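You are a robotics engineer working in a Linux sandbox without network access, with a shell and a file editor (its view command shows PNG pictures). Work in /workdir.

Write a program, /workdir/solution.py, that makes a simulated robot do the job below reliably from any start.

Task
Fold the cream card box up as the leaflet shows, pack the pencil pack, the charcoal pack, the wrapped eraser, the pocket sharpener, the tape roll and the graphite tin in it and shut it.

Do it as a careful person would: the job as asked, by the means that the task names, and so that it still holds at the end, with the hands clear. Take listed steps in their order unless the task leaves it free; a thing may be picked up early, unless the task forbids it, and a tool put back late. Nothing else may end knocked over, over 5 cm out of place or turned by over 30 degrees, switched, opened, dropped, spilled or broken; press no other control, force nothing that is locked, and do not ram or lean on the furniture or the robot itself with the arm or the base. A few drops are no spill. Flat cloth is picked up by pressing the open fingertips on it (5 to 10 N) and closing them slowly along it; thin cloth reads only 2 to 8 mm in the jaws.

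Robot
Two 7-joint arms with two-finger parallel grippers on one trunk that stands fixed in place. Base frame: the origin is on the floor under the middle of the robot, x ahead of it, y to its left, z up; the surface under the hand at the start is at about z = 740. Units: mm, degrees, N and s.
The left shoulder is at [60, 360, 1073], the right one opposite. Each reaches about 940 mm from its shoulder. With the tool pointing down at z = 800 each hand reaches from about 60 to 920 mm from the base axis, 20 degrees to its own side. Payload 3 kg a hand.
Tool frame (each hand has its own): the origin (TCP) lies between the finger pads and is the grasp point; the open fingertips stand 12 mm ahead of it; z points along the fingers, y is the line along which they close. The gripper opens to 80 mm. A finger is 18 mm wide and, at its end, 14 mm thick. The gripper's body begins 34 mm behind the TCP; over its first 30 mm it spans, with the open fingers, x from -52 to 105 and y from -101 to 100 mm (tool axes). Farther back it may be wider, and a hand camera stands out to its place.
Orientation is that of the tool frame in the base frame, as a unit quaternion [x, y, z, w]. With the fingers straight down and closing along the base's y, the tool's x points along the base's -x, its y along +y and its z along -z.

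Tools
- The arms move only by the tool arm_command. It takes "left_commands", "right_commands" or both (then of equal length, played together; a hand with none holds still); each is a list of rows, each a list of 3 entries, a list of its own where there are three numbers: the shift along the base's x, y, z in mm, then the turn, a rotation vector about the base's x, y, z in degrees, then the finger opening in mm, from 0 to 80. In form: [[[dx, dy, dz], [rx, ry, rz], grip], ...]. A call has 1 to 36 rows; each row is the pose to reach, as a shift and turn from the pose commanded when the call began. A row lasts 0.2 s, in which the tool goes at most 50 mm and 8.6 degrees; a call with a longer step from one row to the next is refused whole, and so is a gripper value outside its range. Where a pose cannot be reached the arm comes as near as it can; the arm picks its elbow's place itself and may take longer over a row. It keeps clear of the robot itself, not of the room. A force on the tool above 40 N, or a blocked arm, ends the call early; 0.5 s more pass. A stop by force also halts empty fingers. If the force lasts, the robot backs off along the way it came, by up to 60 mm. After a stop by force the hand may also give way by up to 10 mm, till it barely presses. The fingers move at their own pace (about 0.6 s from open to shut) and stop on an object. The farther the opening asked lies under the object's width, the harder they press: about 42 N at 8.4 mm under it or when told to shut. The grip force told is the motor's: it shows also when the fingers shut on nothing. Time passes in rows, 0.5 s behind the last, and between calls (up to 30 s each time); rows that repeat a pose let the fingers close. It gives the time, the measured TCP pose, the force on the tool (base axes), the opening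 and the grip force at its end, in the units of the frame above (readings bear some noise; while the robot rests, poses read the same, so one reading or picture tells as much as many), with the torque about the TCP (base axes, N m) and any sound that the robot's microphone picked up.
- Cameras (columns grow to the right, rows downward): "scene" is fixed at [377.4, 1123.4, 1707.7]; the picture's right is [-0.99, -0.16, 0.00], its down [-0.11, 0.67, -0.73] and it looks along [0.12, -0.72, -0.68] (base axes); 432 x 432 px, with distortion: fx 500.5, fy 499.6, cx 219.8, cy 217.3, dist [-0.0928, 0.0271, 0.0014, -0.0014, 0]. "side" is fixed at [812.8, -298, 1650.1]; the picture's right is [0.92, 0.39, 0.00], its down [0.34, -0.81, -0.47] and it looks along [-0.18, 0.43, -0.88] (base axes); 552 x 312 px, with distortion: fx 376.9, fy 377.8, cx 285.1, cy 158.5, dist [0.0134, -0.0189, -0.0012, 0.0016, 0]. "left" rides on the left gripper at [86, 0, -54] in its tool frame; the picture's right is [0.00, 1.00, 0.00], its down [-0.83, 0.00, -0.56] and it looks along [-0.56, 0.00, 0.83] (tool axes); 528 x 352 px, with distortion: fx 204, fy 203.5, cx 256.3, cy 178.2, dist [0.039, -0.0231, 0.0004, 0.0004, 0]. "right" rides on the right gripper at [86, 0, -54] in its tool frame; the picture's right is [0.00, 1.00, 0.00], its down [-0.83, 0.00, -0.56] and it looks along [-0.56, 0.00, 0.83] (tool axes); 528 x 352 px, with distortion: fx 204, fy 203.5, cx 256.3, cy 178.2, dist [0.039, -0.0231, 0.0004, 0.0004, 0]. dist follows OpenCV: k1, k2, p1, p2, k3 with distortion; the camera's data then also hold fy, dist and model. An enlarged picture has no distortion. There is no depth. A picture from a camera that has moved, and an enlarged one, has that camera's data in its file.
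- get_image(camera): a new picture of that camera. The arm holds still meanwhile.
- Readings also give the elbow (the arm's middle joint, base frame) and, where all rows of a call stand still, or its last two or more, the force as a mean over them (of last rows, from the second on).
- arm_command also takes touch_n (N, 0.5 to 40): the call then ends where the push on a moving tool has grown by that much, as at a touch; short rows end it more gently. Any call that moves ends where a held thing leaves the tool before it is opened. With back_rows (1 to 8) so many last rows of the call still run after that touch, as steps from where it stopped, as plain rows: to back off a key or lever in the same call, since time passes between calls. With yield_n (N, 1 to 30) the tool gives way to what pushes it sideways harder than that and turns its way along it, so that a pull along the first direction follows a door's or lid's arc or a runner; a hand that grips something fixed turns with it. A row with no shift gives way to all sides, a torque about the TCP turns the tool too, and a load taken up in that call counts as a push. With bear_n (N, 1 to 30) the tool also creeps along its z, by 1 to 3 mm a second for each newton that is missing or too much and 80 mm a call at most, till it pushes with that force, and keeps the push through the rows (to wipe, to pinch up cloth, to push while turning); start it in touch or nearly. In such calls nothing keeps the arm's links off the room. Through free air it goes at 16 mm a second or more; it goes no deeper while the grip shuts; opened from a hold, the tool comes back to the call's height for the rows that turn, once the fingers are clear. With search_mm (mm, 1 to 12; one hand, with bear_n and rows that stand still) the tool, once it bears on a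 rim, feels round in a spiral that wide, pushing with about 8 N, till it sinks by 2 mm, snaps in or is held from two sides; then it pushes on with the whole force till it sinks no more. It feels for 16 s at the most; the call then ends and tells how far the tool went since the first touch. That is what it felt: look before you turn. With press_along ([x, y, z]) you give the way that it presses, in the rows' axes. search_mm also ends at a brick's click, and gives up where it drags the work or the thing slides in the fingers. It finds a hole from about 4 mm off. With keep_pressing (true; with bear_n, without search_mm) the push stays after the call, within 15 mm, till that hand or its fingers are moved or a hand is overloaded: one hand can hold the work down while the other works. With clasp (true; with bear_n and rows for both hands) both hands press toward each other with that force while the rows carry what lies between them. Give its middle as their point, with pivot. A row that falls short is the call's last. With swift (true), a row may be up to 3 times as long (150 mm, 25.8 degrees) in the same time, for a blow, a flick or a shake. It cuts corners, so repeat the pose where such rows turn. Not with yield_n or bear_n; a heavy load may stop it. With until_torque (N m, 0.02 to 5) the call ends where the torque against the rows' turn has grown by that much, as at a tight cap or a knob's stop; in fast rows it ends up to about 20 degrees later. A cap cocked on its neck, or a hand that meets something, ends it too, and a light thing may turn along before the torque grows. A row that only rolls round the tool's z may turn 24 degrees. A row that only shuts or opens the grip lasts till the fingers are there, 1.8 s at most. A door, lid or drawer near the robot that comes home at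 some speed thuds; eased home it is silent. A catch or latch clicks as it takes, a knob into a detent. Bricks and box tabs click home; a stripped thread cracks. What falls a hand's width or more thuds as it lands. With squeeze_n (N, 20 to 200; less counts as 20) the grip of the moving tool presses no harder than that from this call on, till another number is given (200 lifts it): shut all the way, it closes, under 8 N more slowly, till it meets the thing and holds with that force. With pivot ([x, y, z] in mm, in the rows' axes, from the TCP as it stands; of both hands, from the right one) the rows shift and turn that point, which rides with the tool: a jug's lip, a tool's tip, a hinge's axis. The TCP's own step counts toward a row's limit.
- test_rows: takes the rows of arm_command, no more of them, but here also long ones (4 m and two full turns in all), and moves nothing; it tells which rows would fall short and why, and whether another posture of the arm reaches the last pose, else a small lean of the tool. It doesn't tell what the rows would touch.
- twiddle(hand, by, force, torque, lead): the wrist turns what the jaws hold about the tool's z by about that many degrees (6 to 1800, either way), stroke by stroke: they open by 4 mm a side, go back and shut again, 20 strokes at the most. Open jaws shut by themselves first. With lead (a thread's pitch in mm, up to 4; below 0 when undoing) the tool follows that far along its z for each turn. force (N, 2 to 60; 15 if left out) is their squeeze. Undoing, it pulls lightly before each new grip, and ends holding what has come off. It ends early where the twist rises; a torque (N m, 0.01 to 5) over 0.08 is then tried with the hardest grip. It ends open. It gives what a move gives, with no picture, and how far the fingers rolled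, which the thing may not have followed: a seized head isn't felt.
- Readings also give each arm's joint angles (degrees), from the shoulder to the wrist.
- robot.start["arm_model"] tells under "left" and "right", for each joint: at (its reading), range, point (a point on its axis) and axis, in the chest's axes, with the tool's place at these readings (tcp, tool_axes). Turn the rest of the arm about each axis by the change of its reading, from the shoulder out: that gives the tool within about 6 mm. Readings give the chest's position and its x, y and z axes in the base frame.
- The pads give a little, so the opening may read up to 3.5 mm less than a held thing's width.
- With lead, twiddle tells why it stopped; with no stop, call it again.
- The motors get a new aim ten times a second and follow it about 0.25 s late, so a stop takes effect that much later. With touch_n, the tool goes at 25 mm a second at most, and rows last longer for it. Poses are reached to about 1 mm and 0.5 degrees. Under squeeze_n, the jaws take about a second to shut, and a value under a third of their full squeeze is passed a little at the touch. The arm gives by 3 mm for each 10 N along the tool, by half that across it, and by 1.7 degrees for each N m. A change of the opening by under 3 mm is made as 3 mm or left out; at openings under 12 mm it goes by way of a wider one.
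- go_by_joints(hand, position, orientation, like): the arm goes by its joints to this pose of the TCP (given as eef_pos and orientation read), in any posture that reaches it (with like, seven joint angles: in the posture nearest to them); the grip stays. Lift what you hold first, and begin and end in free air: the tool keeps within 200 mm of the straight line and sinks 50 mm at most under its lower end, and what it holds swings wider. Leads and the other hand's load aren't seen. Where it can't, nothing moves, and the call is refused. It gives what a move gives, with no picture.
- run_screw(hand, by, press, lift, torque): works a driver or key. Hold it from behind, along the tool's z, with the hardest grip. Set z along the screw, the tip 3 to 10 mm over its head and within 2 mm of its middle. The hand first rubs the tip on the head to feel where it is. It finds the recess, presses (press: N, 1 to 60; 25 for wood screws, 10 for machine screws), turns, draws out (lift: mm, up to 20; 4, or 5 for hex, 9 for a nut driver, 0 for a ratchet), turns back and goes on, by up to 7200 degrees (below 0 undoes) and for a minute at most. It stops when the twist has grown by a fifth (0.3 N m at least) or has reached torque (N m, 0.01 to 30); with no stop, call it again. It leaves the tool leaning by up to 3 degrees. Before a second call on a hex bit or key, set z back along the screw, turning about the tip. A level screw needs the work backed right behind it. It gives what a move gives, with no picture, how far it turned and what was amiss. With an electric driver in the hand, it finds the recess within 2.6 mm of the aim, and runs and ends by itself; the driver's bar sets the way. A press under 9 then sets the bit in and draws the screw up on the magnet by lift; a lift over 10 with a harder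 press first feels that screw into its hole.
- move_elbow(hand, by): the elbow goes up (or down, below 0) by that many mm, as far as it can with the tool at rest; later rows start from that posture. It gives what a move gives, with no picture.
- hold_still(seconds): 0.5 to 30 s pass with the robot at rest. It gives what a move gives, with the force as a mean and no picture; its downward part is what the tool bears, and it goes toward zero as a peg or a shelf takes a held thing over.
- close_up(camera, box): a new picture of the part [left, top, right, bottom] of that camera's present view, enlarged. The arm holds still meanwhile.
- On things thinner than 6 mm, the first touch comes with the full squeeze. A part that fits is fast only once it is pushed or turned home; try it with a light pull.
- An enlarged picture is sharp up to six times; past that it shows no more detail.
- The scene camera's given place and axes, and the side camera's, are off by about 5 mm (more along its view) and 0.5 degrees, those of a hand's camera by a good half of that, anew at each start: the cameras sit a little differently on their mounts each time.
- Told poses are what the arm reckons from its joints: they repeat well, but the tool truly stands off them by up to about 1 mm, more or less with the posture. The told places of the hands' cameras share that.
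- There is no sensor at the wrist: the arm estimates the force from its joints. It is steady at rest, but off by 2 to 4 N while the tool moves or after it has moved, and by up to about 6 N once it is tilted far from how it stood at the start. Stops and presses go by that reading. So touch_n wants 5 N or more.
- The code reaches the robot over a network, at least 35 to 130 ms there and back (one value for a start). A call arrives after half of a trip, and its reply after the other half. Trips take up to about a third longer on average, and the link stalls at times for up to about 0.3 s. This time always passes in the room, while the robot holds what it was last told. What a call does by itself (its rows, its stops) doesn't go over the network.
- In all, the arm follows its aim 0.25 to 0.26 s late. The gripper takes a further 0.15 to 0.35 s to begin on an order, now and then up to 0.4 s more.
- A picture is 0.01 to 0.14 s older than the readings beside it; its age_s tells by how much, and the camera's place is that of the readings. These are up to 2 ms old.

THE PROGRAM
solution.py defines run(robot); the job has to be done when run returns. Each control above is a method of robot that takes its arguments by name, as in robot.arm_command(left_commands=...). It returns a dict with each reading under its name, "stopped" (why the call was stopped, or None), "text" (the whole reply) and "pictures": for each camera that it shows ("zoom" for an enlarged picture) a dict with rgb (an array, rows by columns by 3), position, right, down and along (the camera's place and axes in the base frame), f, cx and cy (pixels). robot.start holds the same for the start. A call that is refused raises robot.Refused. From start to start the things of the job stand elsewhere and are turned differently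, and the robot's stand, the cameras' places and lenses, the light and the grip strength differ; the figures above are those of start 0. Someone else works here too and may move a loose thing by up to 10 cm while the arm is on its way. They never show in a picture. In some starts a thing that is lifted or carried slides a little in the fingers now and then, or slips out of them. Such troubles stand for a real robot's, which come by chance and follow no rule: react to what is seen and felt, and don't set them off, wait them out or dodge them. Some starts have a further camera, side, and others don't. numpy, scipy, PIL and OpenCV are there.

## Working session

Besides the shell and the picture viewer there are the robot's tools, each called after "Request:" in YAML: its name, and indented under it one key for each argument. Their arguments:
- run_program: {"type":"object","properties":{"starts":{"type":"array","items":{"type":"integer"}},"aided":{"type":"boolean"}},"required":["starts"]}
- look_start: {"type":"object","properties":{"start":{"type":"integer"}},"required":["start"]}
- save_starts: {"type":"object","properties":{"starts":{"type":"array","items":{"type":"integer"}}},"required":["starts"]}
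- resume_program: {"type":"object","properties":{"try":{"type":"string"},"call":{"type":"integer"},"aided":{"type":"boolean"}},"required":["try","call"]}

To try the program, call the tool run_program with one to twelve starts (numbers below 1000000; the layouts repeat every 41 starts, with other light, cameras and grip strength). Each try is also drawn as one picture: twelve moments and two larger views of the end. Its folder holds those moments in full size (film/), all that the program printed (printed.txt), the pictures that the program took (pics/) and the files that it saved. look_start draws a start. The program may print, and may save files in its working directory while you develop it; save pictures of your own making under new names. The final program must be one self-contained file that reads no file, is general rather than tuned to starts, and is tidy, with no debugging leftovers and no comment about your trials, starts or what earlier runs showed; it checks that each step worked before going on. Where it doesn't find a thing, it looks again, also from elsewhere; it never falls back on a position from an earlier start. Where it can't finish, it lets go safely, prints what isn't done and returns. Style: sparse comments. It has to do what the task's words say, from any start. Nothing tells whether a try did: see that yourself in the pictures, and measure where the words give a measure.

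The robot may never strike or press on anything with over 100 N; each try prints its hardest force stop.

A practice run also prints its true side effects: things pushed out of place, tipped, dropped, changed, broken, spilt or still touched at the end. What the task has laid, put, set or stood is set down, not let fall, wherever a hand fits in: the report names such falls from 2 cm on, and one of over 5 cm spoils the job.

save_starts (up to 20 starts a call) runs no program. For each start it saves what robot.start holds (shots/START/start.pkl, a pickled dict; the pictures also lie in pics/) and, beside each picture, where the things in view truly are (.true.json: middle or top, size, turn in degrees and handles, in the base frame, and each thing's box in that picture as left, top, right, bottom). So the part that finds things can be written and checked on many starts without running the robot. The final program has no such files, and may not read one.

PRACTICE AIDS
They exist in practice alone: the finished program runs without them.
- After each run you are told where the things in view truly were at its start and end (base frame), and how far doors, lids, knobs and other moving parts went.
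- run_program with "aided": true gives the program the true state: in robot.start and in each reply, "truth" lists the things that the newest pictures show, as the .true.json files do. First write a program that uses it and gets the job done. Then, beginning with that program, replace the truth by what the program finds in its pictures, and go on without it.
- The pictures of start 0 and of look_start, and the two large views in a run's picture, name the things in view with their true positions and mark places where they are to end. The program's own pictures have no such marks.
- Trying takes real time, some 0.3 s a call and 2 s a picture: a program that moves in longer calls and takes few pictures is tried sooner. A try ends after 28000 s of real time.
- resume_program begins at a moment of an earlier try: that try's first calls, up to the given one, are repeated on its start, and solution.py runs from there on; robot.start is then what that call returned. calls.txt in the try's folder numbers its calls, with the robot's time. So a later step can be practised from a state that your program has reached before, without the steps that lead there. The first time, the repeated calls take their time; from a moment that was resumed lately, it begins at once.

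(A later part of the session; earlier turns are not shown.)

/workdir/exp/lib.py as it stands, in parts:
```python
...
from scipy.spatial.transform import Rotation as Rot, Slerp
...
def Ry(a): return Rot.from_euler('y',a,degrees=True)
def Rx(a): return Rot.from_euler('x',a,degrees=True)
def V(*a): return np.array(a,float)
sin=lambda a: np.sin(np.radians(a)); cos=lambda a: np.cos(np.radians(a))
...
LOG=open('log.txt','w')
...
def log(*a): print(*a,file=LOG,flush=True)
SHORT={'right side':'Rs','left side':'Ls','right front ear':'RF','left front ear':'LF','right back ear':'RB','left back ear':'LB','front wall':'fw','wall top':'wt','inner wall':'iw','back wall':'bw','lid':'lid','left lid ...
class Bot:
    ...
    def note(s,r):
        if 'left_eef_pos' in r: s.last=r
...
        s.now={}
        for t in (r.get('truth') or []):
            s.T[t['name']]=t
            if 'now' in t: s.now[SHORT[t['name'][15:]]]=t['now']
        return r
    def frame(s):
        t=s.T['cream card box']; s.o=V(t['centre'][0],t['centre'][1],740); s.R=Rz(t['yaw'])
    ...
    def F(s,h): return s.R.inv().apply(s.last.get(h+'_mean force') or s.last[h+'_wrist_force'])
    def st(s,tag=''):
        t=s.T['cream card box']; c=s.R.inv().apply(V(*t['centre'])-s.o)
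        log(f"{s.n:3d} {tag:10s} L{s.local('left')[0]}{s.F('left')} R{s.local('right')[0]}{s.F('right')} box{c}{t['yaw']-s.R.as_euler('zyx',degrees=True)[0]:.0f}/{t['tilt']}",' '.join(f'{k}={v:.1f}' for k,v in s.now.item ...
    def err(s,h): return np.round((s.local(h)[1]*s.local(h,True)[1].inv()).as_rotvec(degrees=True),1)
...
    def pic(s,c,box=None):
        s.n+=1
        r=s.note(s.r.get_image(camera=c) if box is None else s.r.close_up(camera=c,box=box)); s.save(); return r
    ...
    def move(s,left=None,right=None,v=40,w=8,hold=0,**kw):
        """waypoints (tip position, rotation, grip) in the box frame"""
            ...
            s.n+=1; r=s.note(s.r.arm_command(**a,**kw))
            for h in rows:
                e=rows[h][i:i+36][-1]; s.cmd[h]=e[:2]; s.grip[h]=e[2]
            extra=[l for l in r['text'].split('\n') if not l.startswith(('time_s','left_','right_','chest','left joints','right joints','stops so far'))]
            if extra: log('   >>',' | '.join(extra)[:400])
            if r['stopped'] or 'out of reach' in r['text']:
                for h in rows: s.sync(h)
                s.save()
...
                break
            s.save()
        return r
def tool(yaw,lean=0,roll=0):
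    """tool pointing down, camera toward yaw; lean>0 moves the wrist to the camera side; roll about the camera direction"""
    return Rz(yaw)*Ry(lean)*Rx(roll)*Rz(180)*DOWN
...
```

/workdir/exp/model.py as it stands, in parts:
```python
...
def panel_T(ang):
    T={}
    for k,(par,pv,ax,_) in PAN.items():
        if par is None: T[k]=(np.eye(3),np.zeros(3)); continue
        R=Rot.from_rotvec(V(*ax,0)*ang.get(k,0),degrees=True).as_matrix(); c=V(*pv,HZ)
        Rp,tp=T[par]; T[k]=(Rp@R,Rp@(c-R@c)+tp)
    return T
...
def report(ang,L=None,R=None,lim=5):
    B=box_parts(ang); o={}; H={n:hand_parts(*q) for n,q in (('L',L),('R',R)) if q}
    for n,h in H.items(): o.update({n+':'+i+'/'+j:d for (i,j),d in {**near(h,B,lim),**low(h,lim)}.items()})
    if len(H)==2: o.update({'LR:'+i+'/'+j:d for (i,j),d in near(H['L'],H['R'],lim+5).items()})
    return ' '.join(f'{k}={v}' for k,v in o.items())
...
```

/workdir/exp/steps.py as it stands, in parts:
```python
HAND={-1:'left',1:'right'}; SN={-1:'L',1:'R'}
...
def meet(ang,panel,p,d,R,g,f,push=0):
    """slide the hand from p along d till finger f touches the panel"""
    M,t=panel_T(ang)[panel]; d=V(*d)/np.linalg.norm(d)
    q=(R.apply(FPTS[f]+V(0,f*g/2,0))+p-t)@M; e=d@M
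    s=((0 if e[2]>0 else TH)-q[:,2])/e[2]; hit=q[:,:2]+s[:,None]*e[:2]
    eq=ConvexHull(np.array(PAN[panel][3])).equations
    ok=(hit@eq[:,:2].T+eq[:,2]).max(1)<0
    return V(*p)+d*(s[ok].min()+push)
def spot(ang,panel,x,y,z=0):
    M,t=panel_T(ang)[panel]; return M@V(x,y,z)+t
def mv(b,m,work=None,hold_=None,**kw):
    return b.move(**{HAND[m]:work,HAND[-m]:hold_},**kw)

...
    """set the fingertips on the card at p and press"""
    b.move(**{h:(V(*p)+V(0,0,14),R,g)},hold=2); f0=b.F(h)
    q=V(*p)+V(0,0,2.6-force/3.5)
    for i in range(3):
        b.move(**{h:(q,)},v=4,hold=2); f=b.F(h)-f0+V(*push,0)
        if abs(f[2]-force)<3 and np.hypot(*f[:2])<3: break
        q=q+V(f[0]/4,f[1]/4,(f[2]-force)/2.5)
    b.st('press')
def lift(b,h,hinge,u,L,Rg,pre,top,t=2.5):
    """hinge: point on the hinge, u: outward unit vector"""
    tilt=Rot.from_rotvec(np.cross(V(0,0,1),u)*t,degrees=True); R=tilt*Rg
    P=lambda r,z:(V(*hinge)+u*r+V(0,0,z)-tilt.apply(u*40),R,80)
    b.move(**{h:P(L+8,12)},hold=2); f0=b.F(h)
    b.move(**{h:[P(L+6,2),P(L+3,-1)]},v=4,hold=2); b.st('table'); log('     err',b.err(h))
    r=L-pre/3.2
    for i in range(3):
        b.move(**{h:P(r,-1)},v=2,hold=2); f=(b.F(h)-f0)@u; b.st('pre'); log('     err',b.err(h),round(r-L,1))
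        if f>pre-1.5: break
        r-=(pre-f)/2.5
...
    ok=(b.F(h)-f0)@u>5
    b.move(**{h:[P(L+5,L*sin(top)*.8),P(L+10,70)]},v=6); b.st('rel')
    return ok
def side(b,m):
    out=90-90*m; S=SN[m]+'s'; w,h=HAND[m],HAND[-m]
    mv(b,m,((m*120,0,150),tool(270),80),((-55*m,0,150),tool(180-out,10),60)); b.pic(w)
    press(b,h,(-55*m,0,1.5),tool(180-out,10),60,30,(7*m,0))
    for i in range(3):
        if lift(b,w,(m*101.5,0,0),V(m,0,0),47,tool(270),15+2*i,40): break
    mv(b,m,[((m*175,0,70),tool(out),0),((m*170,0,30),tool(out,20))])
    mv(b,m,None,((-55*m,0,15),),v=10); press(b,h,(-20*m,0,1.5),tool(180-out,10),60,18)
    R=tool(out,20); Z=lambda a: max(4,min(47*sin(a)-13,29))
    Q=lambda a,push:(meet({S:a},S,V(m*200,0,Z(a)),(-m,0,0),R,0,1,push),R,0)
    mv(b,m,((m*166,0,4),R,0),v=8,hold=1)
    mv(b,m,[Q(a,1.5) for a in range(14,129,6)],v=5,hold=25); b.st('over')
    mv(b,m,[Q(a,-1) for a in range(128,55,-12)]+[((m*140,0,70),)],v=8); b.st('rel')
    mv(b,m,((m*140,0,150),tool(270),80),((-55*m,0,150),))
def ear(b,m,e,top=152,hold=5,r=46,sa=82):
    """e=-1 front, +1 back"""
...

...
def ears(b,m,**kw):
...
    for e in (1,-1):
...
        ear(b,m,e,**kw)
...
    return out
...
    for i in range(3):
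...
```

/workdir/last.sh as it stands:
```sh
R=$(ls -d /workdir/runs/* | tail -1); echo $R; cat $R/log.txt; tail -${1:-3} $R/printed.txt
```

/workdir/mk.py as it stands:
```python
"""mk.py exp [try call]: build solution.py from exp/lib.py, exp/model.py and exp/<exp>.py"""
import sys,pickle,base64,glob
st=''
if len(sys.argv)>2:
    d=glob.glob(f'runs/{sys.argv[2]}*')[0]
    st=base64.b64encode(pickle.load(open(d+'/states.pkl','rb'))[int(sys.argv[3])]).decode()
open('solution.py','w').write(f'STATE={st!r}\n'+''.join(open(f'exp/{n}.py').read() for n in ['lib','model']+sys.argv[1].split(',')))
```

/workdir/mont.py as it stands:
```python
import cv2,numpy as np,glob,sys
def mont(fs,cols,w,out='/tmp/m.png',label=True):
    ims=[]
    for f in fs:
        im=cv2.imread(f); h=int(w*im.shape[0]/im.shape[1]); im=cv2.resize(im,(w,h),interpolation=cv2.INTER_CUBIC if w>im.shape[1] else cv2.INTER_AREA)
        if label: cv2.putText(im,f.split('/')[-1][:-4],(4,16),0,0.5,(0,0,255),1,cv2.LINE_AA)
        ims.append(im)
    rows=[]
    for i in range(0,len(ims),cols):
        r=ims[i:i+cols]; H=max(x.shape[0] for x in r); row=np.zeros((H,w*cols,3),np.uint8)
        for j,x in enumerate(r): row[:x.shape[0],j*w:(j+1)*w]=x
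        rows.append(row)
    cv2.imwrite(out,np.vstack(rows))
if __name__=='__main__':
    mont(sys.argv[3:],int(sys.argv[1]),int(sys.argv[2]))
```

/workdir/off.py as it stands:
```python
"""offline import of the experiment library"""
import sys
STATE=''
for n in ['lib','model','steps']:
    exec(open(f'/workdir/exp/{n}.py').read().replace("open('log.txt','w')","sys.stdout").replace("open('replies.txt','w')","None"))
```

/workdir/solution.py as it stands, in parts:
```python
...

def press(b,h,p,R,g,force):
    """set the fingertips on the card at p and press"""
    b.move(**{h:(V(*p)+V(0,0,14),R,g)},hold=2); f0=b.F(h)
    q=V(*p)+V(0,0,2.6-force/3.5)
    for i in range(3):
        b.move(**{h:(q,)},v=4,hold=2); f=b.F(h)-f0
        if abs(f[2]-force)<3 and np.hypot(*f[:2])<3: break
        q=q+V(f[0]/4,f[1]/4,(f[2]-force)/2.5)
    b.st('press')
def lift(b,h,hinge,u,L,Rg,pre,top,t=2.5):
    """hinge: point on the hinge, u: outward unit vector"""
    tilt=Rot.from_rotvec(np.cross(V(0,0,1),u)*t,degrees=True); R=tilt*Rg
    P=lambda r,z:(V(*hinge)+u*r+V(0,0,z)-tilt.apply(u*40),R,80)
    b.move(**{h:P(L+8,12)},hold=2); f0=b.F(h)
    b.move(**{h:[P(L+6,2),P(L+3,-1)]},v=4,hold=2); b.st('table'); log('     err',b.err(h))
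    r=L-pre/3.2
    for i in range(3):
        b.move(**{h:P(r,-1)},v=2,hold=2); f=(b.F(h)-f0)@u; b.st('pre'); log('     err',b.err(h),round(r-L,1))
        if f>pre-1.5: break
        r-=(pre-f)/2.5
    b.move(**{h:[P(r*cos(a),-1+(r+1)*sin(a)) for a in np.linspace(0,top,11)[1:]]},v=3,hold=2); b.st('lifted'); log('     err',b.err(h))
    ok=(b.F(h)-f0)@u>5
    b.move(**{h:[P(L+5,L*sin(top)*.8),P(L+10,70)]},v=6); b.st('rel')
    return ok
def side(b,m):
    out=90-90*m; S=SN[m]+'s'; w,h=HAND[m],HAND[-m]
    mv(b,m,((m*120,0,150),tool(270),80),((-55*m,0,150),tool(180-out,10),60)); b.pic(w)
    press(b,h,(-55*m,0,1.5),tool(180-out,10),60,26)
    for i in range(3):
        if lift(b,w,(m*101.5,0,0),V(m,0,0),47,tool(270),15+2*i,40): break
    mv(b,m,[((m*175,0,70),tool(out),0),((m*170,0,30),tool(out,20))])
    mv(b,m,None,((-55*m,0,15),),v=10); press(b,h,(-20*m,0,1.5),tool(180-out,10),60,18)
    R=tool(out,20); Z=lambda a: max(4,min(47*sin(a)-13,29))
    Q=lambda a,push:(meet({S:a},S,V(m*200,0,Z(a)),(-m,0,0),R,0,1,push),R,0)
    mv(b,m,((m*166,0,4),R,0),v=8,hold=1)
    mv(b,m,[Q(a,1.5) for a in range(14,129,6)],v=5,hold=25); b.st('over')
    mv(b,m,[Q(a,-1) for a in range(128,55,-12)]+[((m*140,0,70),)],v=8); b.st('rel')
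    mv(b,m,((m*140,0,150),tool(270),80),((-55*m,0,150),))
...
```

```bash
cd /workdir
python3 - <<'EOF'
s=open('exp/lib.py').read()
s=s.replace("        if 'left_eef_pos' in r: s.last=r\n","        if 'left_eef_pos' in r: s.last=r\n        print(json.dumps({'n':getattr(s,'n',0),**{k:v for k,v in r.items() if k not in('pictures','arm_model')}},default=str),file=REP,flush=True)\n")
s=s.replace("import numpy as np, cv2, pickle, base64","import numpy as np, cv2, pickle, base64, json")
s=s.replace("def log(*a)","REP=open('replies.txt','w')\ndef log(*a)")
s=s.replace("    def pic(s,c,box=None):","    def q(s): log('     q',*[str(np.round(s.last[h+k]).astype(int).tolist()) for h in ('left','right') for k in ('_joint angles','_elbow')])\n    def pic(s,c,box=None):",1)
s=s.replace("s.st('halt');","s.st('halt'); s.q();")
open('exp/lib.py','w').write(s)
s=open('off.py').read().replace('"sys.stdout"))','"sys.stdout").replace("open(\'replies.txt\',\'w\')","None"))'); open('off.py','w').write(s)
s=open('exp/steps.py').read()
s=s.replace("def press(b,h,p,R,g,force):","def press(b,h,p,R,g,force,push=(0,0)):").replace("f=b.F(h)-f0\n        if abs(f[2]","f=b.F(h)-f0+V(*push,0)\n        if abs(f[2]")
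s=s.replace("tool(180-out,10),60,26)","tool(180-out,10),60,30,(7*m,0))")
s=s.replace("[P(r*cos(a),-1+(r+1)*sin(a)) for a in np.linspace(0,top,11)[1:]]","[P((r-k/7)*cos(top*k/10),-1+(r+1)*sin(top*k/10)) for k in range(1,11)]")
s=s[:s.index('def ears(')]+'''
def wall_pose(m,g,up=0,sa=80,y=0,yaw=270):
    M,t=panel_T({SN[m]+'s':sa})[SN[m]+'s']
    return (M@V(m*(128+up),y,HZ)+t,Rot.from_matrix(M)*Ry(90*m)*tool(yaw),g)
def ears(b,m,**kw):
    out=90-90*m; h=HAND[-m]
    mv(b,m,((m*135,0,150),tool(270),80),wall_pose(-m,50,100)); b.pic(HAND[m]); b.q()
    b.move(**{h:wall_pose(-m,50)},v=20); b.move(**{h:wall_pose(-m,0)},hold=3); b.st('held')
    for e in (1,-1):
        if e<0: mv(b,m,((m*135,0,130),tool(out),40)); b.q()
        ear(b,m,e,**kw)
    mv(b,m,((m*135,0,150),tool(out)),wall_pose(-m,50),hold=2); b.move(**{h:wall_pose(-m,50,100)},v=25); b.st('ears'); b.q()
def front_path(x=-28,g=34):
    R=tool(180); out=[]
    for a in range(12,91,6):
        ang={'fw':a,'wt':5,'iw':5}; z=max(4,spot(ang,'iw',0,-174.5)[2]-13)
        out.append((ang,(meet(ang,'iw',V(x,-260,z),(0,1,0),R,g,1,1),R,g)))
    for th in range(20,161,10):
        ang={'fw':90,'wt':th/2,'iw':th/2}; n=panel_T(ang)['iw'][0][:,2]
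        corner=spot(ang,'iw',x,-161)
        if th>90: g=min(g,round(corner[1]+79))
        k=np.interp(th,(60,90),(14,0))
        p=meet(ang,'iw',corner-V(0,g/2+k,0)-25*n,n,R,g,1,1)
        out.append((ang,(p,R,g)))
    return out
HOLDF=((30,85,5),Rx(3)*tool(0),80)
def front(b):
    b.move(left=((0,-150,150),tool(180),80),right=((30,85,150),HOLDF[1],80)); b.pic('left'); b.q()
    press(b,'right',(30,85,2.8),HOLDF[1],80,28,(0,-6))
    for i in range(3):
        if lift(b,'left',(0,-76.5,0),V(0,-1,0),98,tool(180),12+2*i,32): break
    P=front_path()
    b.move(left=[((0,-150,110),),((-28,-215,110),tool(180),34),((-28,-215,6),)],v=25,hold=1); b.st('low')
    for i in range(0,len(P),3):
        b.move(left=[q for a,q in P[i:i+3]],v=5,hold=1); a=P[i:i+3][-1][0]; b.st(f"{a['fw']}/{a['wt']*2:.0f}")
    b.move(left=((-28,-73.2,21),None,14),v=3,hold=3); b.st('14')
    b.move(left=(None,None,0),hold=5); b.st('shut'); log(b.last['left_grip_width'])
    b.move(left=(None,None,40),hold=3); b.st('open')
    b.move(left=((-28,-73,150),),right=((30,85,150),),v=25); b.st('up')
'''
open('exp/steps.py','w').write(s)
EOF
cat > exp/e6.py <<'EOF'
def run(robot):
    b=Bot(robot); b.frame()
    ears(b,1); b.frame()
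    front(b)
    b.move(left=((-120,0,200),tool(180),80),right=((120,0,200),tool(0),80)); b.pic('left'); b.pic('right'); b.pic('scene'); b.st('end')
EOF
python3 - <<'EOF'
from off import *
base={'Ls':74,'Rs':74,'LF':85,'RF':85,'LB':81,'RB':81}
for a,q in front_path():
    print(a['fw'],a['wt']*2,q[0],q[2],report({**base,**a},q,HOLDF,lim=8).replace('R:f+/base','').replace('R:f+/table','').replace('R:f-/table','').replace('R:f-/lid',''))
for m in (-1,1):
  for e in (-1,1):
    S=SN[m]+'s'; E=SN[m]+('F' if e<0 else 'B'); r=46
    def Q(a,g,up=0,sa=82):
        M,t=panel_T({S:sa,E:a})[E]
        return (M@V(m*(128+up),e*(73.2+r),HZ)+t,Rot.from_matrix(M)*Ry(90*m)*tool(-90*e),g)
    for a in range(0,153,19):
        q=Q(a,2.6); H=wall_pose(-m,2.6)
        x=[w for w in report({'Ls':82,'Rs':82,E:a},*((q,H) if m<0 else (H,q)),lim=15).split() if w.startswith('LR')]
        if x: print(m,e,a,x)
EOF
sed -n 76,82p runs/024_start2/calls.txt
```

```text
12 10 [ -28.  -207.3   15.4] 34 L:f+/iw=-1.4 =-0.4 R:f-/bw=4.4 =4.4 =2.2 =7.1
18 10 [ -28.  -203.5   25.1] 34 L:f+/iw=-1.9 =-0.4 R:f-/bw=4.4 =4.4 =2.2 =7.1
24 10 [ -28.  -200.    34.3] 34 L:f+/iw=-1.0 =-0.4 R:f-/bw=4.4 =4.4 =2.2 =7.1
30 10 [ -28.  -194.2   43.1] 34 L:f+/iw=-1.3 =-0.4 R:f-/bw=4.4 =4.4 =2.2 =7.1
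36 10 [ -28.  -187.7   51.3] 34 L:f+/iw=-1.5 =-0.4 R:f-/bw=4.4 =4.4 =2.2 =7.1
42 10 [ -28.  -181.2   58.7] 34 L:f+/iw=-1.0 =-0.4 R:f-/bw=4.4 =4.4 =2.2 =7.1
48 10 [ -28.  -173.1   65.4] 34 L:f+/iw=-1.1 =-0.4 R:f-/bw=4.4 =4.4 =2.2 =7.1
54 10 [ -28.  -164.4   71.3] 34 L:f+/iw=-1.2 =-0.4 R:f-/bw=4.4 =4.4 =2.2 =7.1
60 10 [ -28.  -155.2   76.3] 34 L:f+/iw=-1.2 =-0.4 R:f-/bw=4.4 =4.4 =2.2 =7.1
66 10 [ -28.  -145.5   80.2] 34 L:f+/iw=-1.2 =-0.4 R:f-/bw=4.4 =4.4 =2.2 =7.1
72 10 [ -28.  -135.5   83.2] 34 L:f+/iw=-1.2 =-0.4 R:f-/bw=4.4 =4.4 =2.2 =7.1
78 10 [ -28.  -125.2   85.1] 34 L:f+/iw=-1.2 =-0.4 R:f-/bw=4.4 =4.4 =2.2 =7.1
84 10 [ -28.  -114.8   86. ] 34 L:f+/iw=-1.1 =-0.4 R:f-/bw=4.4 =4.4 =2.2 =7.1
90 10 [ -28.  -104.3   85.8] 34 L:f+/iw=-1.0 =-0.4 R:f-/bw=4.4 =4.4 =2.2 =7.1
90 20.0 [-28.  -96.4  84. ] 34 L:f+/iw=-1.0 =-0.4 R:f-/bw=4.4 =4.4 =2.2 =7.1
90 30.0 [-28.  -90.9  81.7] 34 L:f+/iw=-1.0 =-0.4 R:f-/bw=4.4 =4.4 =2.2 =7.1
90 40.0 [-28.  -85.9  78.6] 34 L:f+/iw=-1.0 =-0.4 R:f-/bw=4.4 =4.4 =2.2 =7.1
90 50.0 [-28.  -81.5  74.6] 34 L:f+/iw=-1.0 =-0.4 R:f-/bw=4.4 =4.4 =2.2 =7.1
90 60.0 [-28.  -77.8  69.9] 34 L:f+/iw=-1.0 =-0.4 R:f-/bw=4.4 =4.4 =2.2 =7.1 LR:body/body=10.4
90 70.0 [-28.  -70.8  66.3] 34 L:f+/iw=-1.0 R:body/iw=6.1 =-0.4 R:f-/bw=4.4 =4.4 =2.2 =7.1 LR:body/body=8.3 LR:body/wrist=12.4
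90 80.0 [-28.  -64.   60.8] 34 L:f+/iw=-1.0 L:f-/wt=7.8 L:f-/iw=7.4 R:body/iw=5.3 =-0.4 R:f-/bw=4.4 =4.4 =2.2 =7.1 LR:body/body=7.3 LR:body/wrist=9.3 LR:cable/wrist=12.0
90 90.0 [-28.  -58.1  53.4] 34 L:f+/iw=-1.0 L:f-/fw=5.0 L:f-/wt=1.2 L:f-/iw=3.3 R:body/iw=4.8 =-0.4 R:f-/bw=4.4 =4.4 =2.2 =7.1 LR:body/body=6.5 LR:body/wrist=5.4 LR:dummy/cable=10.3 LR:cable/wrist=12.0
90 100.0 [-28.  -58.1  47.7] 34 L:f+/iw=-1.0 L:f-/fw=-0.7 L:f-/wt=-1.7 L:f-/iw=3.2 =-0.4 R:f-/bw=4.4 =4.4 =2.2 =7.1 LR:body/body=6.5 LR:body/wrist=5.6 LR:dummy/cable=10.6 LR:cable/wrist=12.0
90 110.0 [-28.  -59.1  42. ] 34 L:f+/iw=-1.0 L:f-/fw=-1.7 L:f-/wt=-1.2 L:f-/iw=3.7 =-0.4 R:f-/bw=4.4 =4.4 =2.2 =7.1 LR:body/body=6.6 LR:body/wrist=6.5 LR:dummy/cable=11.8 LR:cable/wrist=12.0
90 120.0 [-28.  -61.   36.7] 34 L:f+/iw=-1.0 L:f-/fw=0.2 L:f-/wt=0.8 L:f-/iw=5.1 =-0.4 R:f-/bw=4.4 =4.4 =2.2 =7.1 LR:body/body=6.9 LR:body/wrist=7.1 LR:cable/wrist=12.0
90 130.0 [-28.  -63.2  31.7] 33 L:f+/iw=-1.0 L:f-/fw=1.9 L:f-/wt=2.2 L:f-/iw=6.8 =-0.4 R:f-/bw=4.4 =4.4 =2.2 =7.1 LR:body/body=7.2 LR:body/wrist=8.9 LR:cable/wrist=12.0
90 140.0 [-28.  -65.2  27.4] 30 L:f+/iw=-1.0 L:f-/fw=2.4 L:f-/wt=2.7 L:f-/iw=6.9 =-0.4 R:f-/bw=4.4 =4.4 =2.2 =7.1 LR:body/body=7.5 LR:body/wrist=10.9 LR:cable/wrist=12.0
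90 150.0 [-28.  -66.9  23.7] 25 L:f+/iw=-1.0 L:f-/fw=1.6 L:f-/wt=2.7 L:f-/iw=6.7 =-0.4 R:f-/bw=4.4 =4.4 =2.2 =7.1 LR:body/body=7.7 LR:body/wrist=11.5 LR:cable/wrist=12.4
90 160.0 [-28.  -69.6  20.8] 21 L:f+/iw=-1.0 L:f-/fw=2.3 L:f-/wt=3.4 L:f-/iw=7.8 =-0.4 R:f-/bw=4.4 =4.4 =2.2 =7.1 LR:body/body=8.1 LR:body/wrist=11.8
-1 -1 57 ['LR:body/body=14.4']
-1 1 57 ['LR:body/body=14.4']
1 -1 57 ['LR:body/body=14.4']
1 1 57 ['LR:body/body=14.4']
76 165.1 s arm_command
77 168.1 s arm_command
78 169.5 s arm_command
79 170.9 s arm_command
80 174.0 s arm_command
81 174.1 s get_image
82 175.9 s arm_command
```

```bash
cd /workdir; sed -i 's/def front_path(x=-28,g=34)/def front_path(x=-28,g=42)/; s/if th>90: g=min(g,round(corner\[1\]+79))/if th>100: g=min(g,round(corner[1]+79+np.interp(th,(110,150),(4,-1))))/; s/tool(180),34)/tool(180),42)/; s/(30,85,/(34,85,/g; s/(-28,-215,/(-28,-220,/g' exp/steps.py; python3 - <<'EOF'
from off import *
base={'Ls':74,'Rs':74,'LF':85,'RF':85,'LB':81,'RB':81}
for a,q in front_path()[19:]:
    print(a['fw'],a['wt']*2,q[0],q[2],report({**base,**a},q,None,lim=8))
EOF
python3 mk.py steps,e6 024 79
```

```text
90 70.0 [-28.  -74.8  66.3] 42 L:f+/iw=-1.0
90 80.0 [-28.  -68.   60.8] 42 L:f+/iw=-1.0
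90 90.0 [-28.  -62.1  53.4] 42 L:f+/iw=-1.0 L:f-/fw=5.3 L:f-/wt=5.6
90 100.0 [-28.  -62.1  47.7] 42 L:f+/iw=-1.0 L:f-/fw=5.3 L:f-/wt=4.2
90 110.0 [-28.  -62.6  42. ] 41 L:f+/iw=-1.0 L:f-/fw=5.3 L:f-/wt=4.9
90 120.0 [-28.  -63.   36.7] 38 L:f+/iw=-1.0 L:f-/fw=4.2 L:f-/wt=3.6
90 130.0 [-28.  -63.7  31.7] 34 L:f+/iw=-1.0 L:f-/fw=2.9 L:f-/wt=2.8 L:f-/iw=7.5
90 140.0 [-28.  -65.2  27.4] 30 L:f+/iw=-1.0 L:f-/fw=2.4 L:f-/wt=2.7 L:f-/iw=6.9
90 150.0 [-28.  -66.4  23.7] 24 L:f+/iw=-1.0 L:f-/fw=0.6 L:f-/wt=1.7 L:f-/iw=5.9
90 160.0 [-28.  -69.1  20.8] 20 L:f+/iw=-1.0 L:f-/fw=1.3 L:f-/wt=2.7 L:f-/iw=6.9
```

Request:
resume_program:
  try: "024_start2"
  call: 79
  aided: true

```text
start 2: the program crashed; ended at 244 s after 39 calls; force stops 0; side effects: set box is still touched; set box inner is still touched; picture: runs/025_start2/film.png
truly, at the start (base frame, mm): cream card box middle [540.0, 159.0, 741.0], turned -94.0 degrees; pencil pack middle [459.0, -186.0, 753.0], turned 105.0 degrees; cream card box inside top [542.0, 159.0, 743.0], turned -94.0 degrees; charcoal pack middle [521.0, -179.0, 753.0], turned 105.0 degrees; wrapped eraser middle [590.0, -200.0, 753.0], turned 105.0 degrees; pocket sharpener middle [565.0, -108.0, 755.0], turned 105.0 degrees; tape roll middle [652.0, -184.0, 754.0], turned 105.0 degrees; graphite tin middle [627.0, -91.0, 754.0], turned 105.0 degrees; cream card box back wall middle [640.0, 152.0, 741.0], turned to -0.0 degrees (shut 90.0, open 0.0); goods tray middle [551.0, -161.0, 746.0], turned 105.0 degrees; cream card box lid middle [735.0, 147.0, 741.0], turned to 0.0 degrees (shut 90.0, open 0.0); cream card box left back ear middle [647.0, 277.0, 741.0], turned to 0.0 degrees (shut 90.0, open 0.0);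 cream card box right back ear middle [632.0, 28.0, 741.0], turned to 0.0 degrees (shut 90.0, open 0.0); cream card box left side middle [548.0, 284.0, 741.0], turned to 0.0 degrees (shut 90.0, open 0.0); cream card box right side middle [532.0, 34.0, 741.0], turned to 0.0 degrees (shut 90.0, open 0.0); cream card box left lid wing middle [745.0, 261.0, 741.0], turned to 0.0 degrees (shut 90.0, open 0.0)
truly, at the end (base frame, mm): cream card box middle [541.0, 157.0, 741.0], turned -93.0 degrees; pencil pack middle [459.0, -186.0, 753.0], turned 105.0 degrees; cream card box inside top [543.0, 157.0, 743.0], turned -93.0 degrees; charcoal pack middle [521.0, -179.0, 753.0], turned 105.0 degrees; wrapped eraser middle [590.0, -200.0, 753.0], turned 105.0 degrees; pocket sharpener middle [565.0, -108.0, 755.0], turned 105.0 degrees; tape roll middle [652.0, -184.0, 754.0], turned 105.0 degrees; graphite tin middle [627.0, -91.0, 754.0], turned 105.0 degrees; cream card box inner wall middle [391.0, 165.0, 762.0], turned to 10.2 degrees (shut 90.0, open 0.0); cream card box wall top middle [415.0, 164.0, 749.0], turned to 11.0 degrees (shut 90.0, open 0.0); cream card box back wall middle [641.0, 152.0, 741.0], turned to 0.0 degrees (shut 90.0, open 0.0); cream card box front wall middle [441.0, 163.0, 745.0], turned to 8.0 degrees (shut 90.0, open 0.0); cream card box right back ear middle [613.0, 69.0, 772.0], turned to 81.6 degrees (shut 90.0, open 0.0); cream card box right front ear middle [459.0, 80.0, 773.0], turned to 81.7 degrees (shut 90.0, open 0.0); cream card box left front ear middle [468.0, 243.0, 773.0], turned to 81.3 degrees (shut 90.0, open 0.0); cream card box right side middle [535.0, 48.0, 764.0], turned to 71.1 degrees (shut 90.0, open 0.0)
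truly, parts that move: cream card box back wall turns from 90 (shut) to 0 (open) degrees: -0 at the start, -0 to 0.1 on the way, 0 at the end; cream card box lid turns from 90 (shut) to 0 (open) degrees: 0 at the start, 0 to 0 on the way, -0 at the end; cream card box left back ear turns from 90 (shut) to 0 (open) degrees: 0 at the start, -0.3 to 151.5 on the way, 81.5 at the end; cream card box right back ear turns from 90 (shut) to 0 (open) degrees: 0 at the start, 0 to 151.8 on the way, 81.6 at the end; cream card box left side turns from 90 (shut) to 0 (open) degrees: 0 at the start, 0 to 124.1 on the way, 71.9 at the end; cream card box right side turns from 90 (shut) to 0 (open) degrees: 0 at the start, 0 to 123 on the way, 71.1 at the end; cream card box left lid wing turns from 90 (shut) to 0 (open) degrees: 0 at the start, 0 to 0 on the way, 0 at the end; cream card box left front ear turns from 90 (shut) to 0 (open) degrees: -0 at the start, -0 to 150.6 on the way, 81.3 at the end
Traceback (most recent call last):
  File "solution.py", line 282, in run
    front(b)
    ~~~~~^^^
  File "solution.py", line 270, in front
    if lift(b,'left',(0,-76.5,0),V(0,-1,0),98,tool(180),12+2*i,32): break
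       ~~~~^^^^^^^^^^^^^^^^^^^^^^^^^^^^^^^^^^^^^^^^^^^^^^^^^^^^^^^
  File "solution.py", line 209, in lift
    b.move(**{h:[P((r-k/7)*cos(top*k/10),-1+(r+1)*sin(top*k/10)) for k in range(1,11)]},v=3,hold=2); b.st('lifted'); log('     err',b.err(h))
    ~~~~~~^^^^^^^^^^^^^^^^^^^^^^^^^^^^^^^^^^^^^^^^^^^^^^^^^^^^^^^^^^^^^^^^^^^^^^^^^^^^^^^^^^^^^^^^^
  File "solution.py", line 90, in move
    if s.strict and not kw.get('touch_n'): s.st('halt'); s.q(); s.pic('scene'); raise SystemError('halt')
                                                                                ^^^^^^^^^^^^^^^^^^^^^^^^^
SystemError: halt
```

```bash
cd /workdir; sh last.sh
```

```text
/workdir/runs/025_start2
     q [-2, 10, 9, 139, 16, 32, -10] [196, 351, 1370] [38, 23, 2, 114, -1, 43, 43] [215, -238, 1333]
 83 held       L[-106.2    0.    28.3][-0.  -0.3  2.4] R[135.4  -0.1 149.9][-1.2  0.6 -0.6] box[0.9 1.1 2. ]0/0 Ls=79.8 LB=81.5 LF=81.3 Rs=70.5
 86 grip       L[-106.2   -0.    28.3][0.1 0.1 3.3] R[107.3 119.   27.3][0.8 1.3 0.2] box[0.9 1.1 2. ]0/0 Ls=79.7 LB=81.5 LF=81.3 Rs=78.4
 87 RB45       L[-106.2   -0.    28.3][ 0.3 -0.5  2.8] R[ 73.6 105.6  32.2][ 0.8  1.2 -1. ] box[0. 0. 2.]0/0 Ls=79.8 RB=44.9 LB=81.5 LF=81.3 Rs=81.8
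 88 RB90       L[-106.1   -0.    28.3][ 0.5 -1.1  2.3] R[60.3 73.2 34.1][-0.4  1.5  0.1] box[1.  0.1 2. ]0/0 Ls=79.8 RB=89.7 LB=81.5 LF=81.3 Rs=82.1
 89 RB135      L[-106.1   -0.    28.3][0.1 0.3 2. ] R[73.2 40.3 32.4][-0.2  0.7 -0.1] box[1.  0.1 2. ]0/0 Ls=79.8 RB=134.8 Rs=82.2 LB=81.5 LF=81.3
 90 RB152      L[-106.1   -0.    28.2][0.5 0.  2.1] R[83.8 32.2 31.2][-0.8  0.6  1.5] box[1.  0.1 2. ]0/0 Ls=79.7 RB=151.8 Rs=82.2 LB=81.5 LF=81.3
 91 back       L[-106.2    0.1   28.2][0.3 0.4 2.4] R[59.9 75.  34.1][ 0.8  0.3 -1.8] box[0.9 1.1 2. ]0/0 Ls=79.6 RB=87.9 LB=81.5 LF=81.3 Rs=82.0
 93 rel        L[-106.    -0.    28.3][0.  0.  2.4] R[ 69.4  75.  103.2][-0.4  0.3 -1.5] box[0.9 1.1 2. ]0/0 Ls=79.7 LB=81.5 LF=81.3 RB=81.6 Rs=71.0
     q [-1, 25, 11, 137, 18, 18, -11] [268, 347, 1324] [17, 26, 23, 115, -15, 42, -38] [251, -269, 1322]
 97 grip       L[-106.1    0.1   28.2][-0.2  0.4  3.1] R[ 107.6 -119.5   27.6][ 0.1  0.1 -0.3] box[0.9 1.1 2. ]0/0 Ls=79.7 RF=0.4 LB=81.5 LF=81.3 Rs=77.4
 98 RF45       L[-106.3   -0.2   28.2][-0.1  0.9  2.1] R[  73.3 -106.1   32.3][ 1.4 -1.4  0.2] box[0. 0. 2.]0/0 Ls=79.9 RF=45.3 LB=81.5 LF=81.3 Rs=81.3
 99 RF90       L[-106.2   -0.4   28.2][0.4 0.2 2.7] R[ 59.9 -73.8  34.1][ 0.  -2.  -0.1] box[1.  0.1 2. ]0/0 Ls=79.7 RF=90.2 LB=81.5 LF=81.3 Rs=81.7
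100 RF135      L[-106.3   -0.2   28.3][-0.4  0.3  3.8] R[ 73.2 -40.9  32.4][-0.3 -0.6  0.1] box[0. 0. 2.]0/0 Ls=79.9 RF=135.1 Rs=81.8 LB=81.5 LF=81.3 RB=81.6
101 RF152      L[-106.4   -0.2   28.2][-1.   0.4  2.5] R[ 83.7 -33.   30.7][-0.1 -2.3 -0.6] box[0. 0. 2.]0/0 Ls=79.9 RF=152.0 Rs=82.2 LB=81.5 LF=81.3 RB=81.6
102 back       L[-106.1   -0.3   28.2][0.2 0.7 2.5] R[ 60.1 -74.9  34.1][ 0.5  2.4 -1. ] box[1.  0.1 2. ]0/0 Ls=79.7 RF=88.4 LB=81.5 LF=81.3 Rs=81.9
104 rel        L[-106.4   -0.3   28.2][-0.2  1.1  0.5] R[ 69.6 -74.8 103.1][ 0.1  0.9 -1. ] box[0. 0. 2.]0/0 Ls=79.7 LB=81.5 RF=81.7 LF=81.3 Rs=71.1
106 ears       L[-123.9   -0.7  126. ][0.5 1.  0.6] R[135.2   0.1 150.5][-0.7 -0.9 -0.9] box[0. 0. 2.]0/0 Ls=71.9 LF=81.3 LB=81.5 Rs=71.1 RB=81.6 RF=81.7
     q [-2, 10, 9, 139, 17, 31, -10] [195, 351, 1370] [27, 23, 13, 114, -7, 43, -43] [228, -255, 1332]
     q [11, -10, 21, 159, 7, 31, -67] [75, 327, 1398] [33, 44, 11, 80, -11, 55, -40] [285, -198, 1246]
112 press      L[   0.  -150.6  150.4][0.6 0.6 0.9] R[34.  85.5  3.1][ 1.7  4.4 24.2] box[0. 0. 1.]0/0 RB=81.6 Rs=71.1 LB=81.5
114 table      L[   0.3 -139.4    2. ][-0.3 -4.4  7.4] R[33.9 85.4  3.2][ 1.1  4.7 24.1] box[0. 0. 1.]0/0 RB=81.6 LF=81.3 RF=81.7 Rs=71.1
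     err [-0.6 -0.1  0.2]
115 pre        L[   0.7 -134.7    2.1][ 0.4 -9.3  6.1] R[33.9 85.4  3.2][ 0.8  4.9 23.9] box[0. 0. 1.]0/0 RB=81.6 RF=81.7 LF=81.3 Rs=71.1
     err [-0.7 -0.1  0.1] -3.8
116 pre        L[   0.7 -134.6    2. ][  2.4 -11.5   6.7] R[33.9 85.4  3.2][ 0.8  5.  23.8] box[0. 0. 1.]0/0 RB=81.6 RF=81.7 LF=81.3 Rs=71.1
     err [-0.7 -0.1  0.2] -4.5
   >> left hand out of reach, approached as far as the arm can: row 14 (row 14: the arm would meet the other arm; short by 3.0 mm and 0.0 degrees)
117 halt       L[  -0.1 -127.6   32.8][ -2.3 -10.8   2.9] R[33.9 85.8  3.2][ 0.6  5.7 23.5] box[-0.1  1.   1. ]0/0 iw=10.2 wt=11.0 fw=8.0 RB=81.6 RF=81.7 LF=81.3 Rs=71.1
     q [13, 17, 11, 154, -26, 9, -44] [220, 307, 1353] [17, 66, 34, 73, -41, 52, -27] [349, -225, 1142]
    if s.strict and not kw.get('touch_n'): s.st('halt'); s.q(); s.pic('scene'); raise SystemError('halt')
                                                                                ^^^^^^^^^^^^^^^^^^^^^^^^^
SystemError: halt
```

```bash
cd /workdir; cat > arm.py <<'EOF'
import numpy as np,pickle,json
from scipy.spatial.transform import Rotation as Rot
np.set_printoptions(precision=0,suppress=True,linewidth=200)
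AM=pickle.load(open('/workdir/shots/2/start.pkl','rb'))['arm_model']
def fk(h,q):
    m=AM[h]; R=np.eye(3); t=np.zeros(3); P=[]; A=[]
    for i in range(7):
        p=np.array(m['point'][i]); a=np.array(m['axis'][i])
        P.append(R@p+t); A.append(R@a)
        r=Rot.from_rotvec(a*(q[i]-m['at'][i]),degrees=True).as_matrix()
        t=t+R@(p-r@p); R=R@r
    P.append(R@np.array(m['tcp'])+t)
    return np.array(P)+[0,0,1073],np.array(A)
def segd(a,b,c,d):
    s=np.linspace(0,1,25)[:,None]; return np.linalg.norm((a+(b-a)*s)[:,None]-(c+(d-c)*s)[None],axis=2).min()
def gap(ql,qr):
    L=fk('left',ql)[0]; R=fk('right',qr)[0]; S={'fore':(3,4),'wr':(5,6),'hand':(6,7)}
    return {i+'/'+j:round(segd(L[a],L[b],R[c],R[d])) for i,(a,b) in S.items() for j,(c,d) in S.items()}
EOF
python3 - <<'EOF'
from arm import *
for l in open('runs/025_start2/replies.txt'):
    r=json.loads(l)
    if r['n'] in (80,95,107,109,112,113,114,116,117):
        print(r['n'],r['left_joint angles'],r['right_joint angles']); g=gap(r['left_joint angles'],r['right_joint angles']); print('    ',g)
        if r['n']==117: print(fk('left',r['left_joint angles'])[0][3:],'\n',fk('right',r['right_joint angles'])[0][3:]); print(r['text'])
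EOF
python3 mont.py 2 600 runs/025_start2/pics/*scene.png runs/025_start2/film/11*.png
```

```text
80 [-1.6, 10.0, 9.2, 139.0, 16.5, 31.5, -9.6] [37.5, 22.6, 1.6, 114.3, -1.2, 43.3, 42.9]
     {'fore/fore': 342, 'fore/wr': 305, 'fore/hand': 305, 'wr/fore': 342, 'wr/wr': 278, 'wr/hand': 277, 'hand/fore': 367, 'hand/wr': 277, 'hand/hand': 260}
95 [-0.6, 25.2, 10.7, 136.9, 18.4, 18.0, -11.4] [4.3, 21.3, 43.3, 128.7, -23.6, 37.9, -112.4]
     {'fore/fore': 342, 'fore/wr': 250, 'fore/hand': 250, 'wr/fore': 351, 'wr/wr': 250, 'wr/hand': 250, 'hand/fore': 417, 'hand/wr': 291, 'hand/hand': 269}
107 [11.1, -10.1, 20.8, 158.9, 6.8, 30.7, -67.1] [32.6, 43.7, 10.9, 79.9, -11.2, 55.3, -40.4]
     {'fore/fore': 275, 'fore/wr': 283, 'fore/hand': 336, 'wr/fore': 222, 'wr/wr': 215, 'wr/hand': 232, 'hand/fore': 222, 'hand/wr': 215, 'hand/hand': 232}
109 [11.1, -10.0, 20.8, 158.9, 6.7, 30.7, -67.1] [16.5, 63.4, 33.9, 75.2, -42.2, 51.7, -25.9]
     {'fore/fore': 319, 'fore/wr': 333, 'fore/hand': 399, 'wr/fore': 217, 'wr/wr': 219, 'wr/hand': 268, 'hand/fore': 216, 'hand/wr': 217, 'hand/hand': 234}
112 [11.1, -10.0, 20.8, 158.9, 6.7, 30.7, -67.1] [16.7, 65.5, 33.9, 73.4, -41.4, 51.6, -27.4]
     {'fore/fore': 324, 'fore/wr': 341, 'fore/hand': 409, 'wr/fore': 220, 'wr/wr': 224, 'wr/hand': 277, 'hand/fore': 219, 'hand/wr': 220, 'hand/hand': 239}
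113 [20.1, 19.5, 3.7, 154.9, -30.5, 3.8, -38.9] [16.6, 65.5, 33.9, 73.4, -41.4, 51.6, -27.4]
     {'fore/fore': 307, 'fore/wr': 306, 'fore/hand': 328, 'wr/fore': 238, 'wr/wr': 225, 'wr/hand': 233, 'hand/fore': 238, 'hand/wr': 225, 'hand/hand': 231}
114 [20.4, 22.1, 3.0, 153.3, -30.9, 3.3, -38.8] [16.7, 65.5, 33.9, 73.4, -41.4, 51.6, -27.3]
     {'fore/fore': 301, 'fore/wr': 299, 'fore/hand': 318, 'wr/fore': 238, 'wr/wr': 221, 'wr/hand': 227, 'hand/fore': 238, 'hand/wr': 221, 'hand/hand': 226}
116 [19.4, 22.4, 3.9, 152.5, -30.5, 4.0, -39.5] [16.7, 65.5, 33.8, 73.4, -41.4, 51.6, -27.3]
     {'fore/fore': 297, 'fore/wr': 296, 'fore/hand': 315, 'wr/fore': 234, 'wr/wr': 217, 'wr/hand': 222, 'hand/fore': 234, 'hand/wr': 217, 'hand/hand': 222}
117 [12.7, 16.6, 11.2, 153.7, -25.6, 9.1, -44.5] [16.7, 65.5, 33.8, 73.3, -41.4, 51.6, -27.1]
     {'fore/fore': 295, 'fore/wr': 295, 'fore/hand': 324, 'wr/fore': 218, 'wr/wr': 207, 'wr/hand': 218, 'hand/fore': 218, 'hand/wr': 207, 'hand/hand': 215}
[[ 220.  307. 1353.]
 [ 348.  230.  989.]
 [ 348.  230.  989.]
 [ 409.  164.  885.]
 [ 413.  164.  785.]] 
 [[ 349. -225. 1142.]
 [ 573.   42.  960.]
 [ 573.   42.  960.]
 [ 621.  118.  855.]
 [ 624.  119.  755.]]
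time_s: 244.1
left_eef_pos: [412.2, 163.8, 784.8]
left_orientation: [0.726, 0.687, 0.012, 0.011]
left_wrist_force: [-10.7, 2.9, 2.9]
left_torque: [0.09, 0.24, 0.02]
left_grip_width: 79.9
left_grasp_force: 0.5
left_joint angles: [12.7, 16.6, 11.2, 153.7, -25.6, 9.1, -44.5]
left_elbow: [220.0, 306.9, 1353.0]
left hand out of reach, approached as far as the arm can: row 14 (row 14: the arm would meet the other arm; short by 3.0 mm and 0.0 degrees)
right_eef_pos: [623.5, 118.6, 755.2]
right_orientation: [-0.688, 0.725, -0.01, 0.014]
right_wrist_force: [5.7, -0.9, 23.5]
right_torque: [-0.37, 1.07, -0.08]
right_grip_width: 79.6
right_grasp_force: 0.1
right_joint angles: [16.7, 65.5, 33.8, 73.3, -41.4, 51.6, -27.1]
right_elbow: [348.8, -225.0, 1142.2]
left joints allow a turn about the tool's z of: [0.0, -110.0]
chest position: [-0.6, -0.3, 1073.2]
chest axes: [[1.0, 0.0, 0.0007], [0.0, 1.0, 0.0001], [-0.0007, -0.0001, 1.0]]
```

View /tmp/m.png

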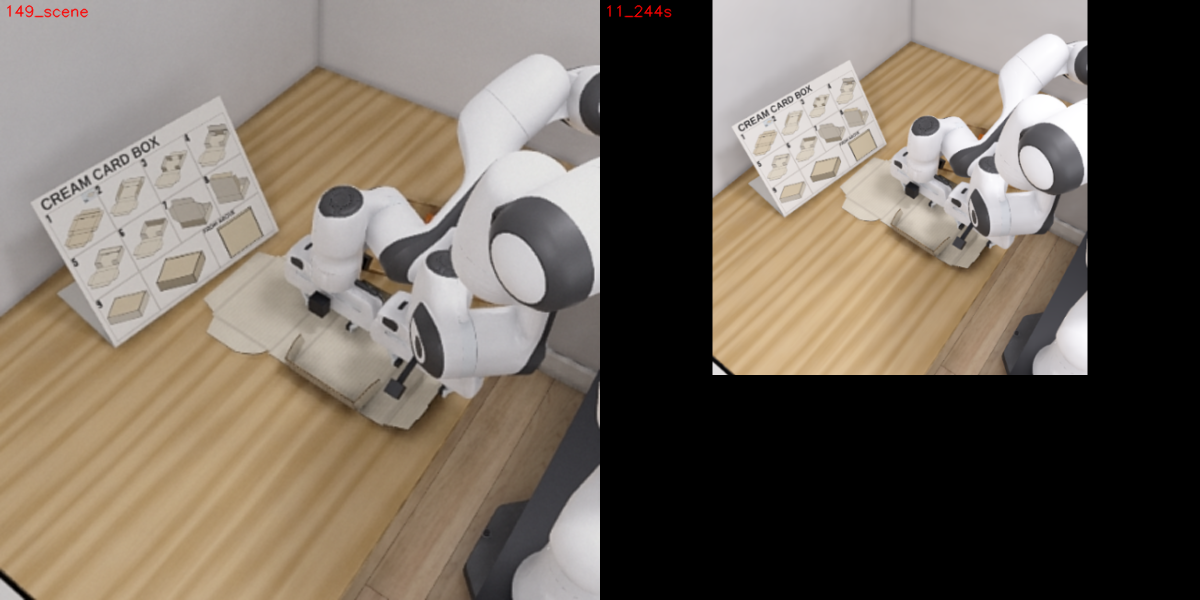

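```bash
cd /workdir
python3 - <<'EOF'
s=open('exp/steps.py').read()
s=s[:s.index('def front_path(')]+'''
def front_path(x=28,g=42):
    R=tool(0); out=[]
    for a in range(12,91,6):
        ang={'fw':a,'wt':7,'iw':7}; z=max(4,spot(ang,'iw',0,-174.5)[2]-13)
        out.append((ang,(meet(ang,'iw',V(x,-260,z),(0,1,0),R,g,-1,1),R,g)))
    for th in range(20,161,10):
        ang={'fw':90,'wt':th/2,'iw':th/2}; n=panel_T(ang)['iw'][0][:,2]
        corner=spot(ang,'iw',x,-161)
        if th>100: g=min(g,round(corner[1]+79+np.interp(th,(110,150),(4,-1))))
        k=np.interp(th,(60,90),(14,0))
        p=meet(ang,'iw',corner-V(0,g/2+k,0)-25*n,n,R,g,-1,1)
        out.append((ang,(p,R,g)))
    return out
HOLDF=((-34,85,5),Rx(3)*tool(180),80)
def front(b):
    b.move(right=((0,-150,150),tool(0),80),left=((-34,85,150),HOLDF[1],80)); b.pic('right'); b.q()
    press(b,'left',(-34,85,2.8),HOLDF[1],80,28,(0,-6))
    for i in range(3):
        if lift(b,'right',(0,-76.5,0),V(0,-1,0),98,tool(0),12+2*i,36): break
    P=front_path()
    b.move(right=[((0,-150,110),),((28,-220,110),tool(0),42),((28,-220,8),)],v=25,hold=1); b.st('low'); b.q()
    for i in range(0,len(P),3):
        b.move(right=[q for a,q in P[i:i+3]],v=5,hold=1); a=P[i:i+3][-1][0]; b.st(f"{a['fw']}/{a['wt']*2:.0f}")
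    b.move(right=((28,-73.2,21),None,14),v=3,hold=3); b.st('14')
    b.move(right=(None,None,0),hold=5); b.st('shut'); log(b.last['right_grip_width'])
    b.move(right=(None,None,40),hold=3); b.st('open')
    b.move(right=((28,-73,150),),left=((-34,85,150),),v=25); b.st('up')
'''
s=s.replace("b.move(**{h:[P(L+5,L*sin(top)*.8),P(L+10,70)]},v=6)","b.move(**{h:[P(L+5,L*sin(top)*.8),P(L+10,L*sin(top)+40)]},v=6)")
open('exp/steps.py','w').write(s)
EOF
cat > exp/e6.py <<'EOF'
def run(robot):
    b=Bot(robot); b.frame()
    front(b)
    b.move(left=((-120,0,200),tool(180),80),right=((120,0,200),tool(0),80)); b.pic('left'); b.pic('right'); b.pic('scene'); b.st('end')
EOF
python3 mk.py steps,e6 025 106; grep -n '^10[5-7] ' runs/025_start2/calls.txt; head -3 runs/025_start2/calls.txt;  tail -2 runs/025_start2/calls.txt
```

```text
105:105 222.3 s arm_command
106:106 223.7 s arm_command
107:107 226.7 s arm_command
1 3.5 s arm_command
2 3.6 s get_image
3 5.4 s arm_command
117 244.1 s arm_command
118 244.2 s get_image
```

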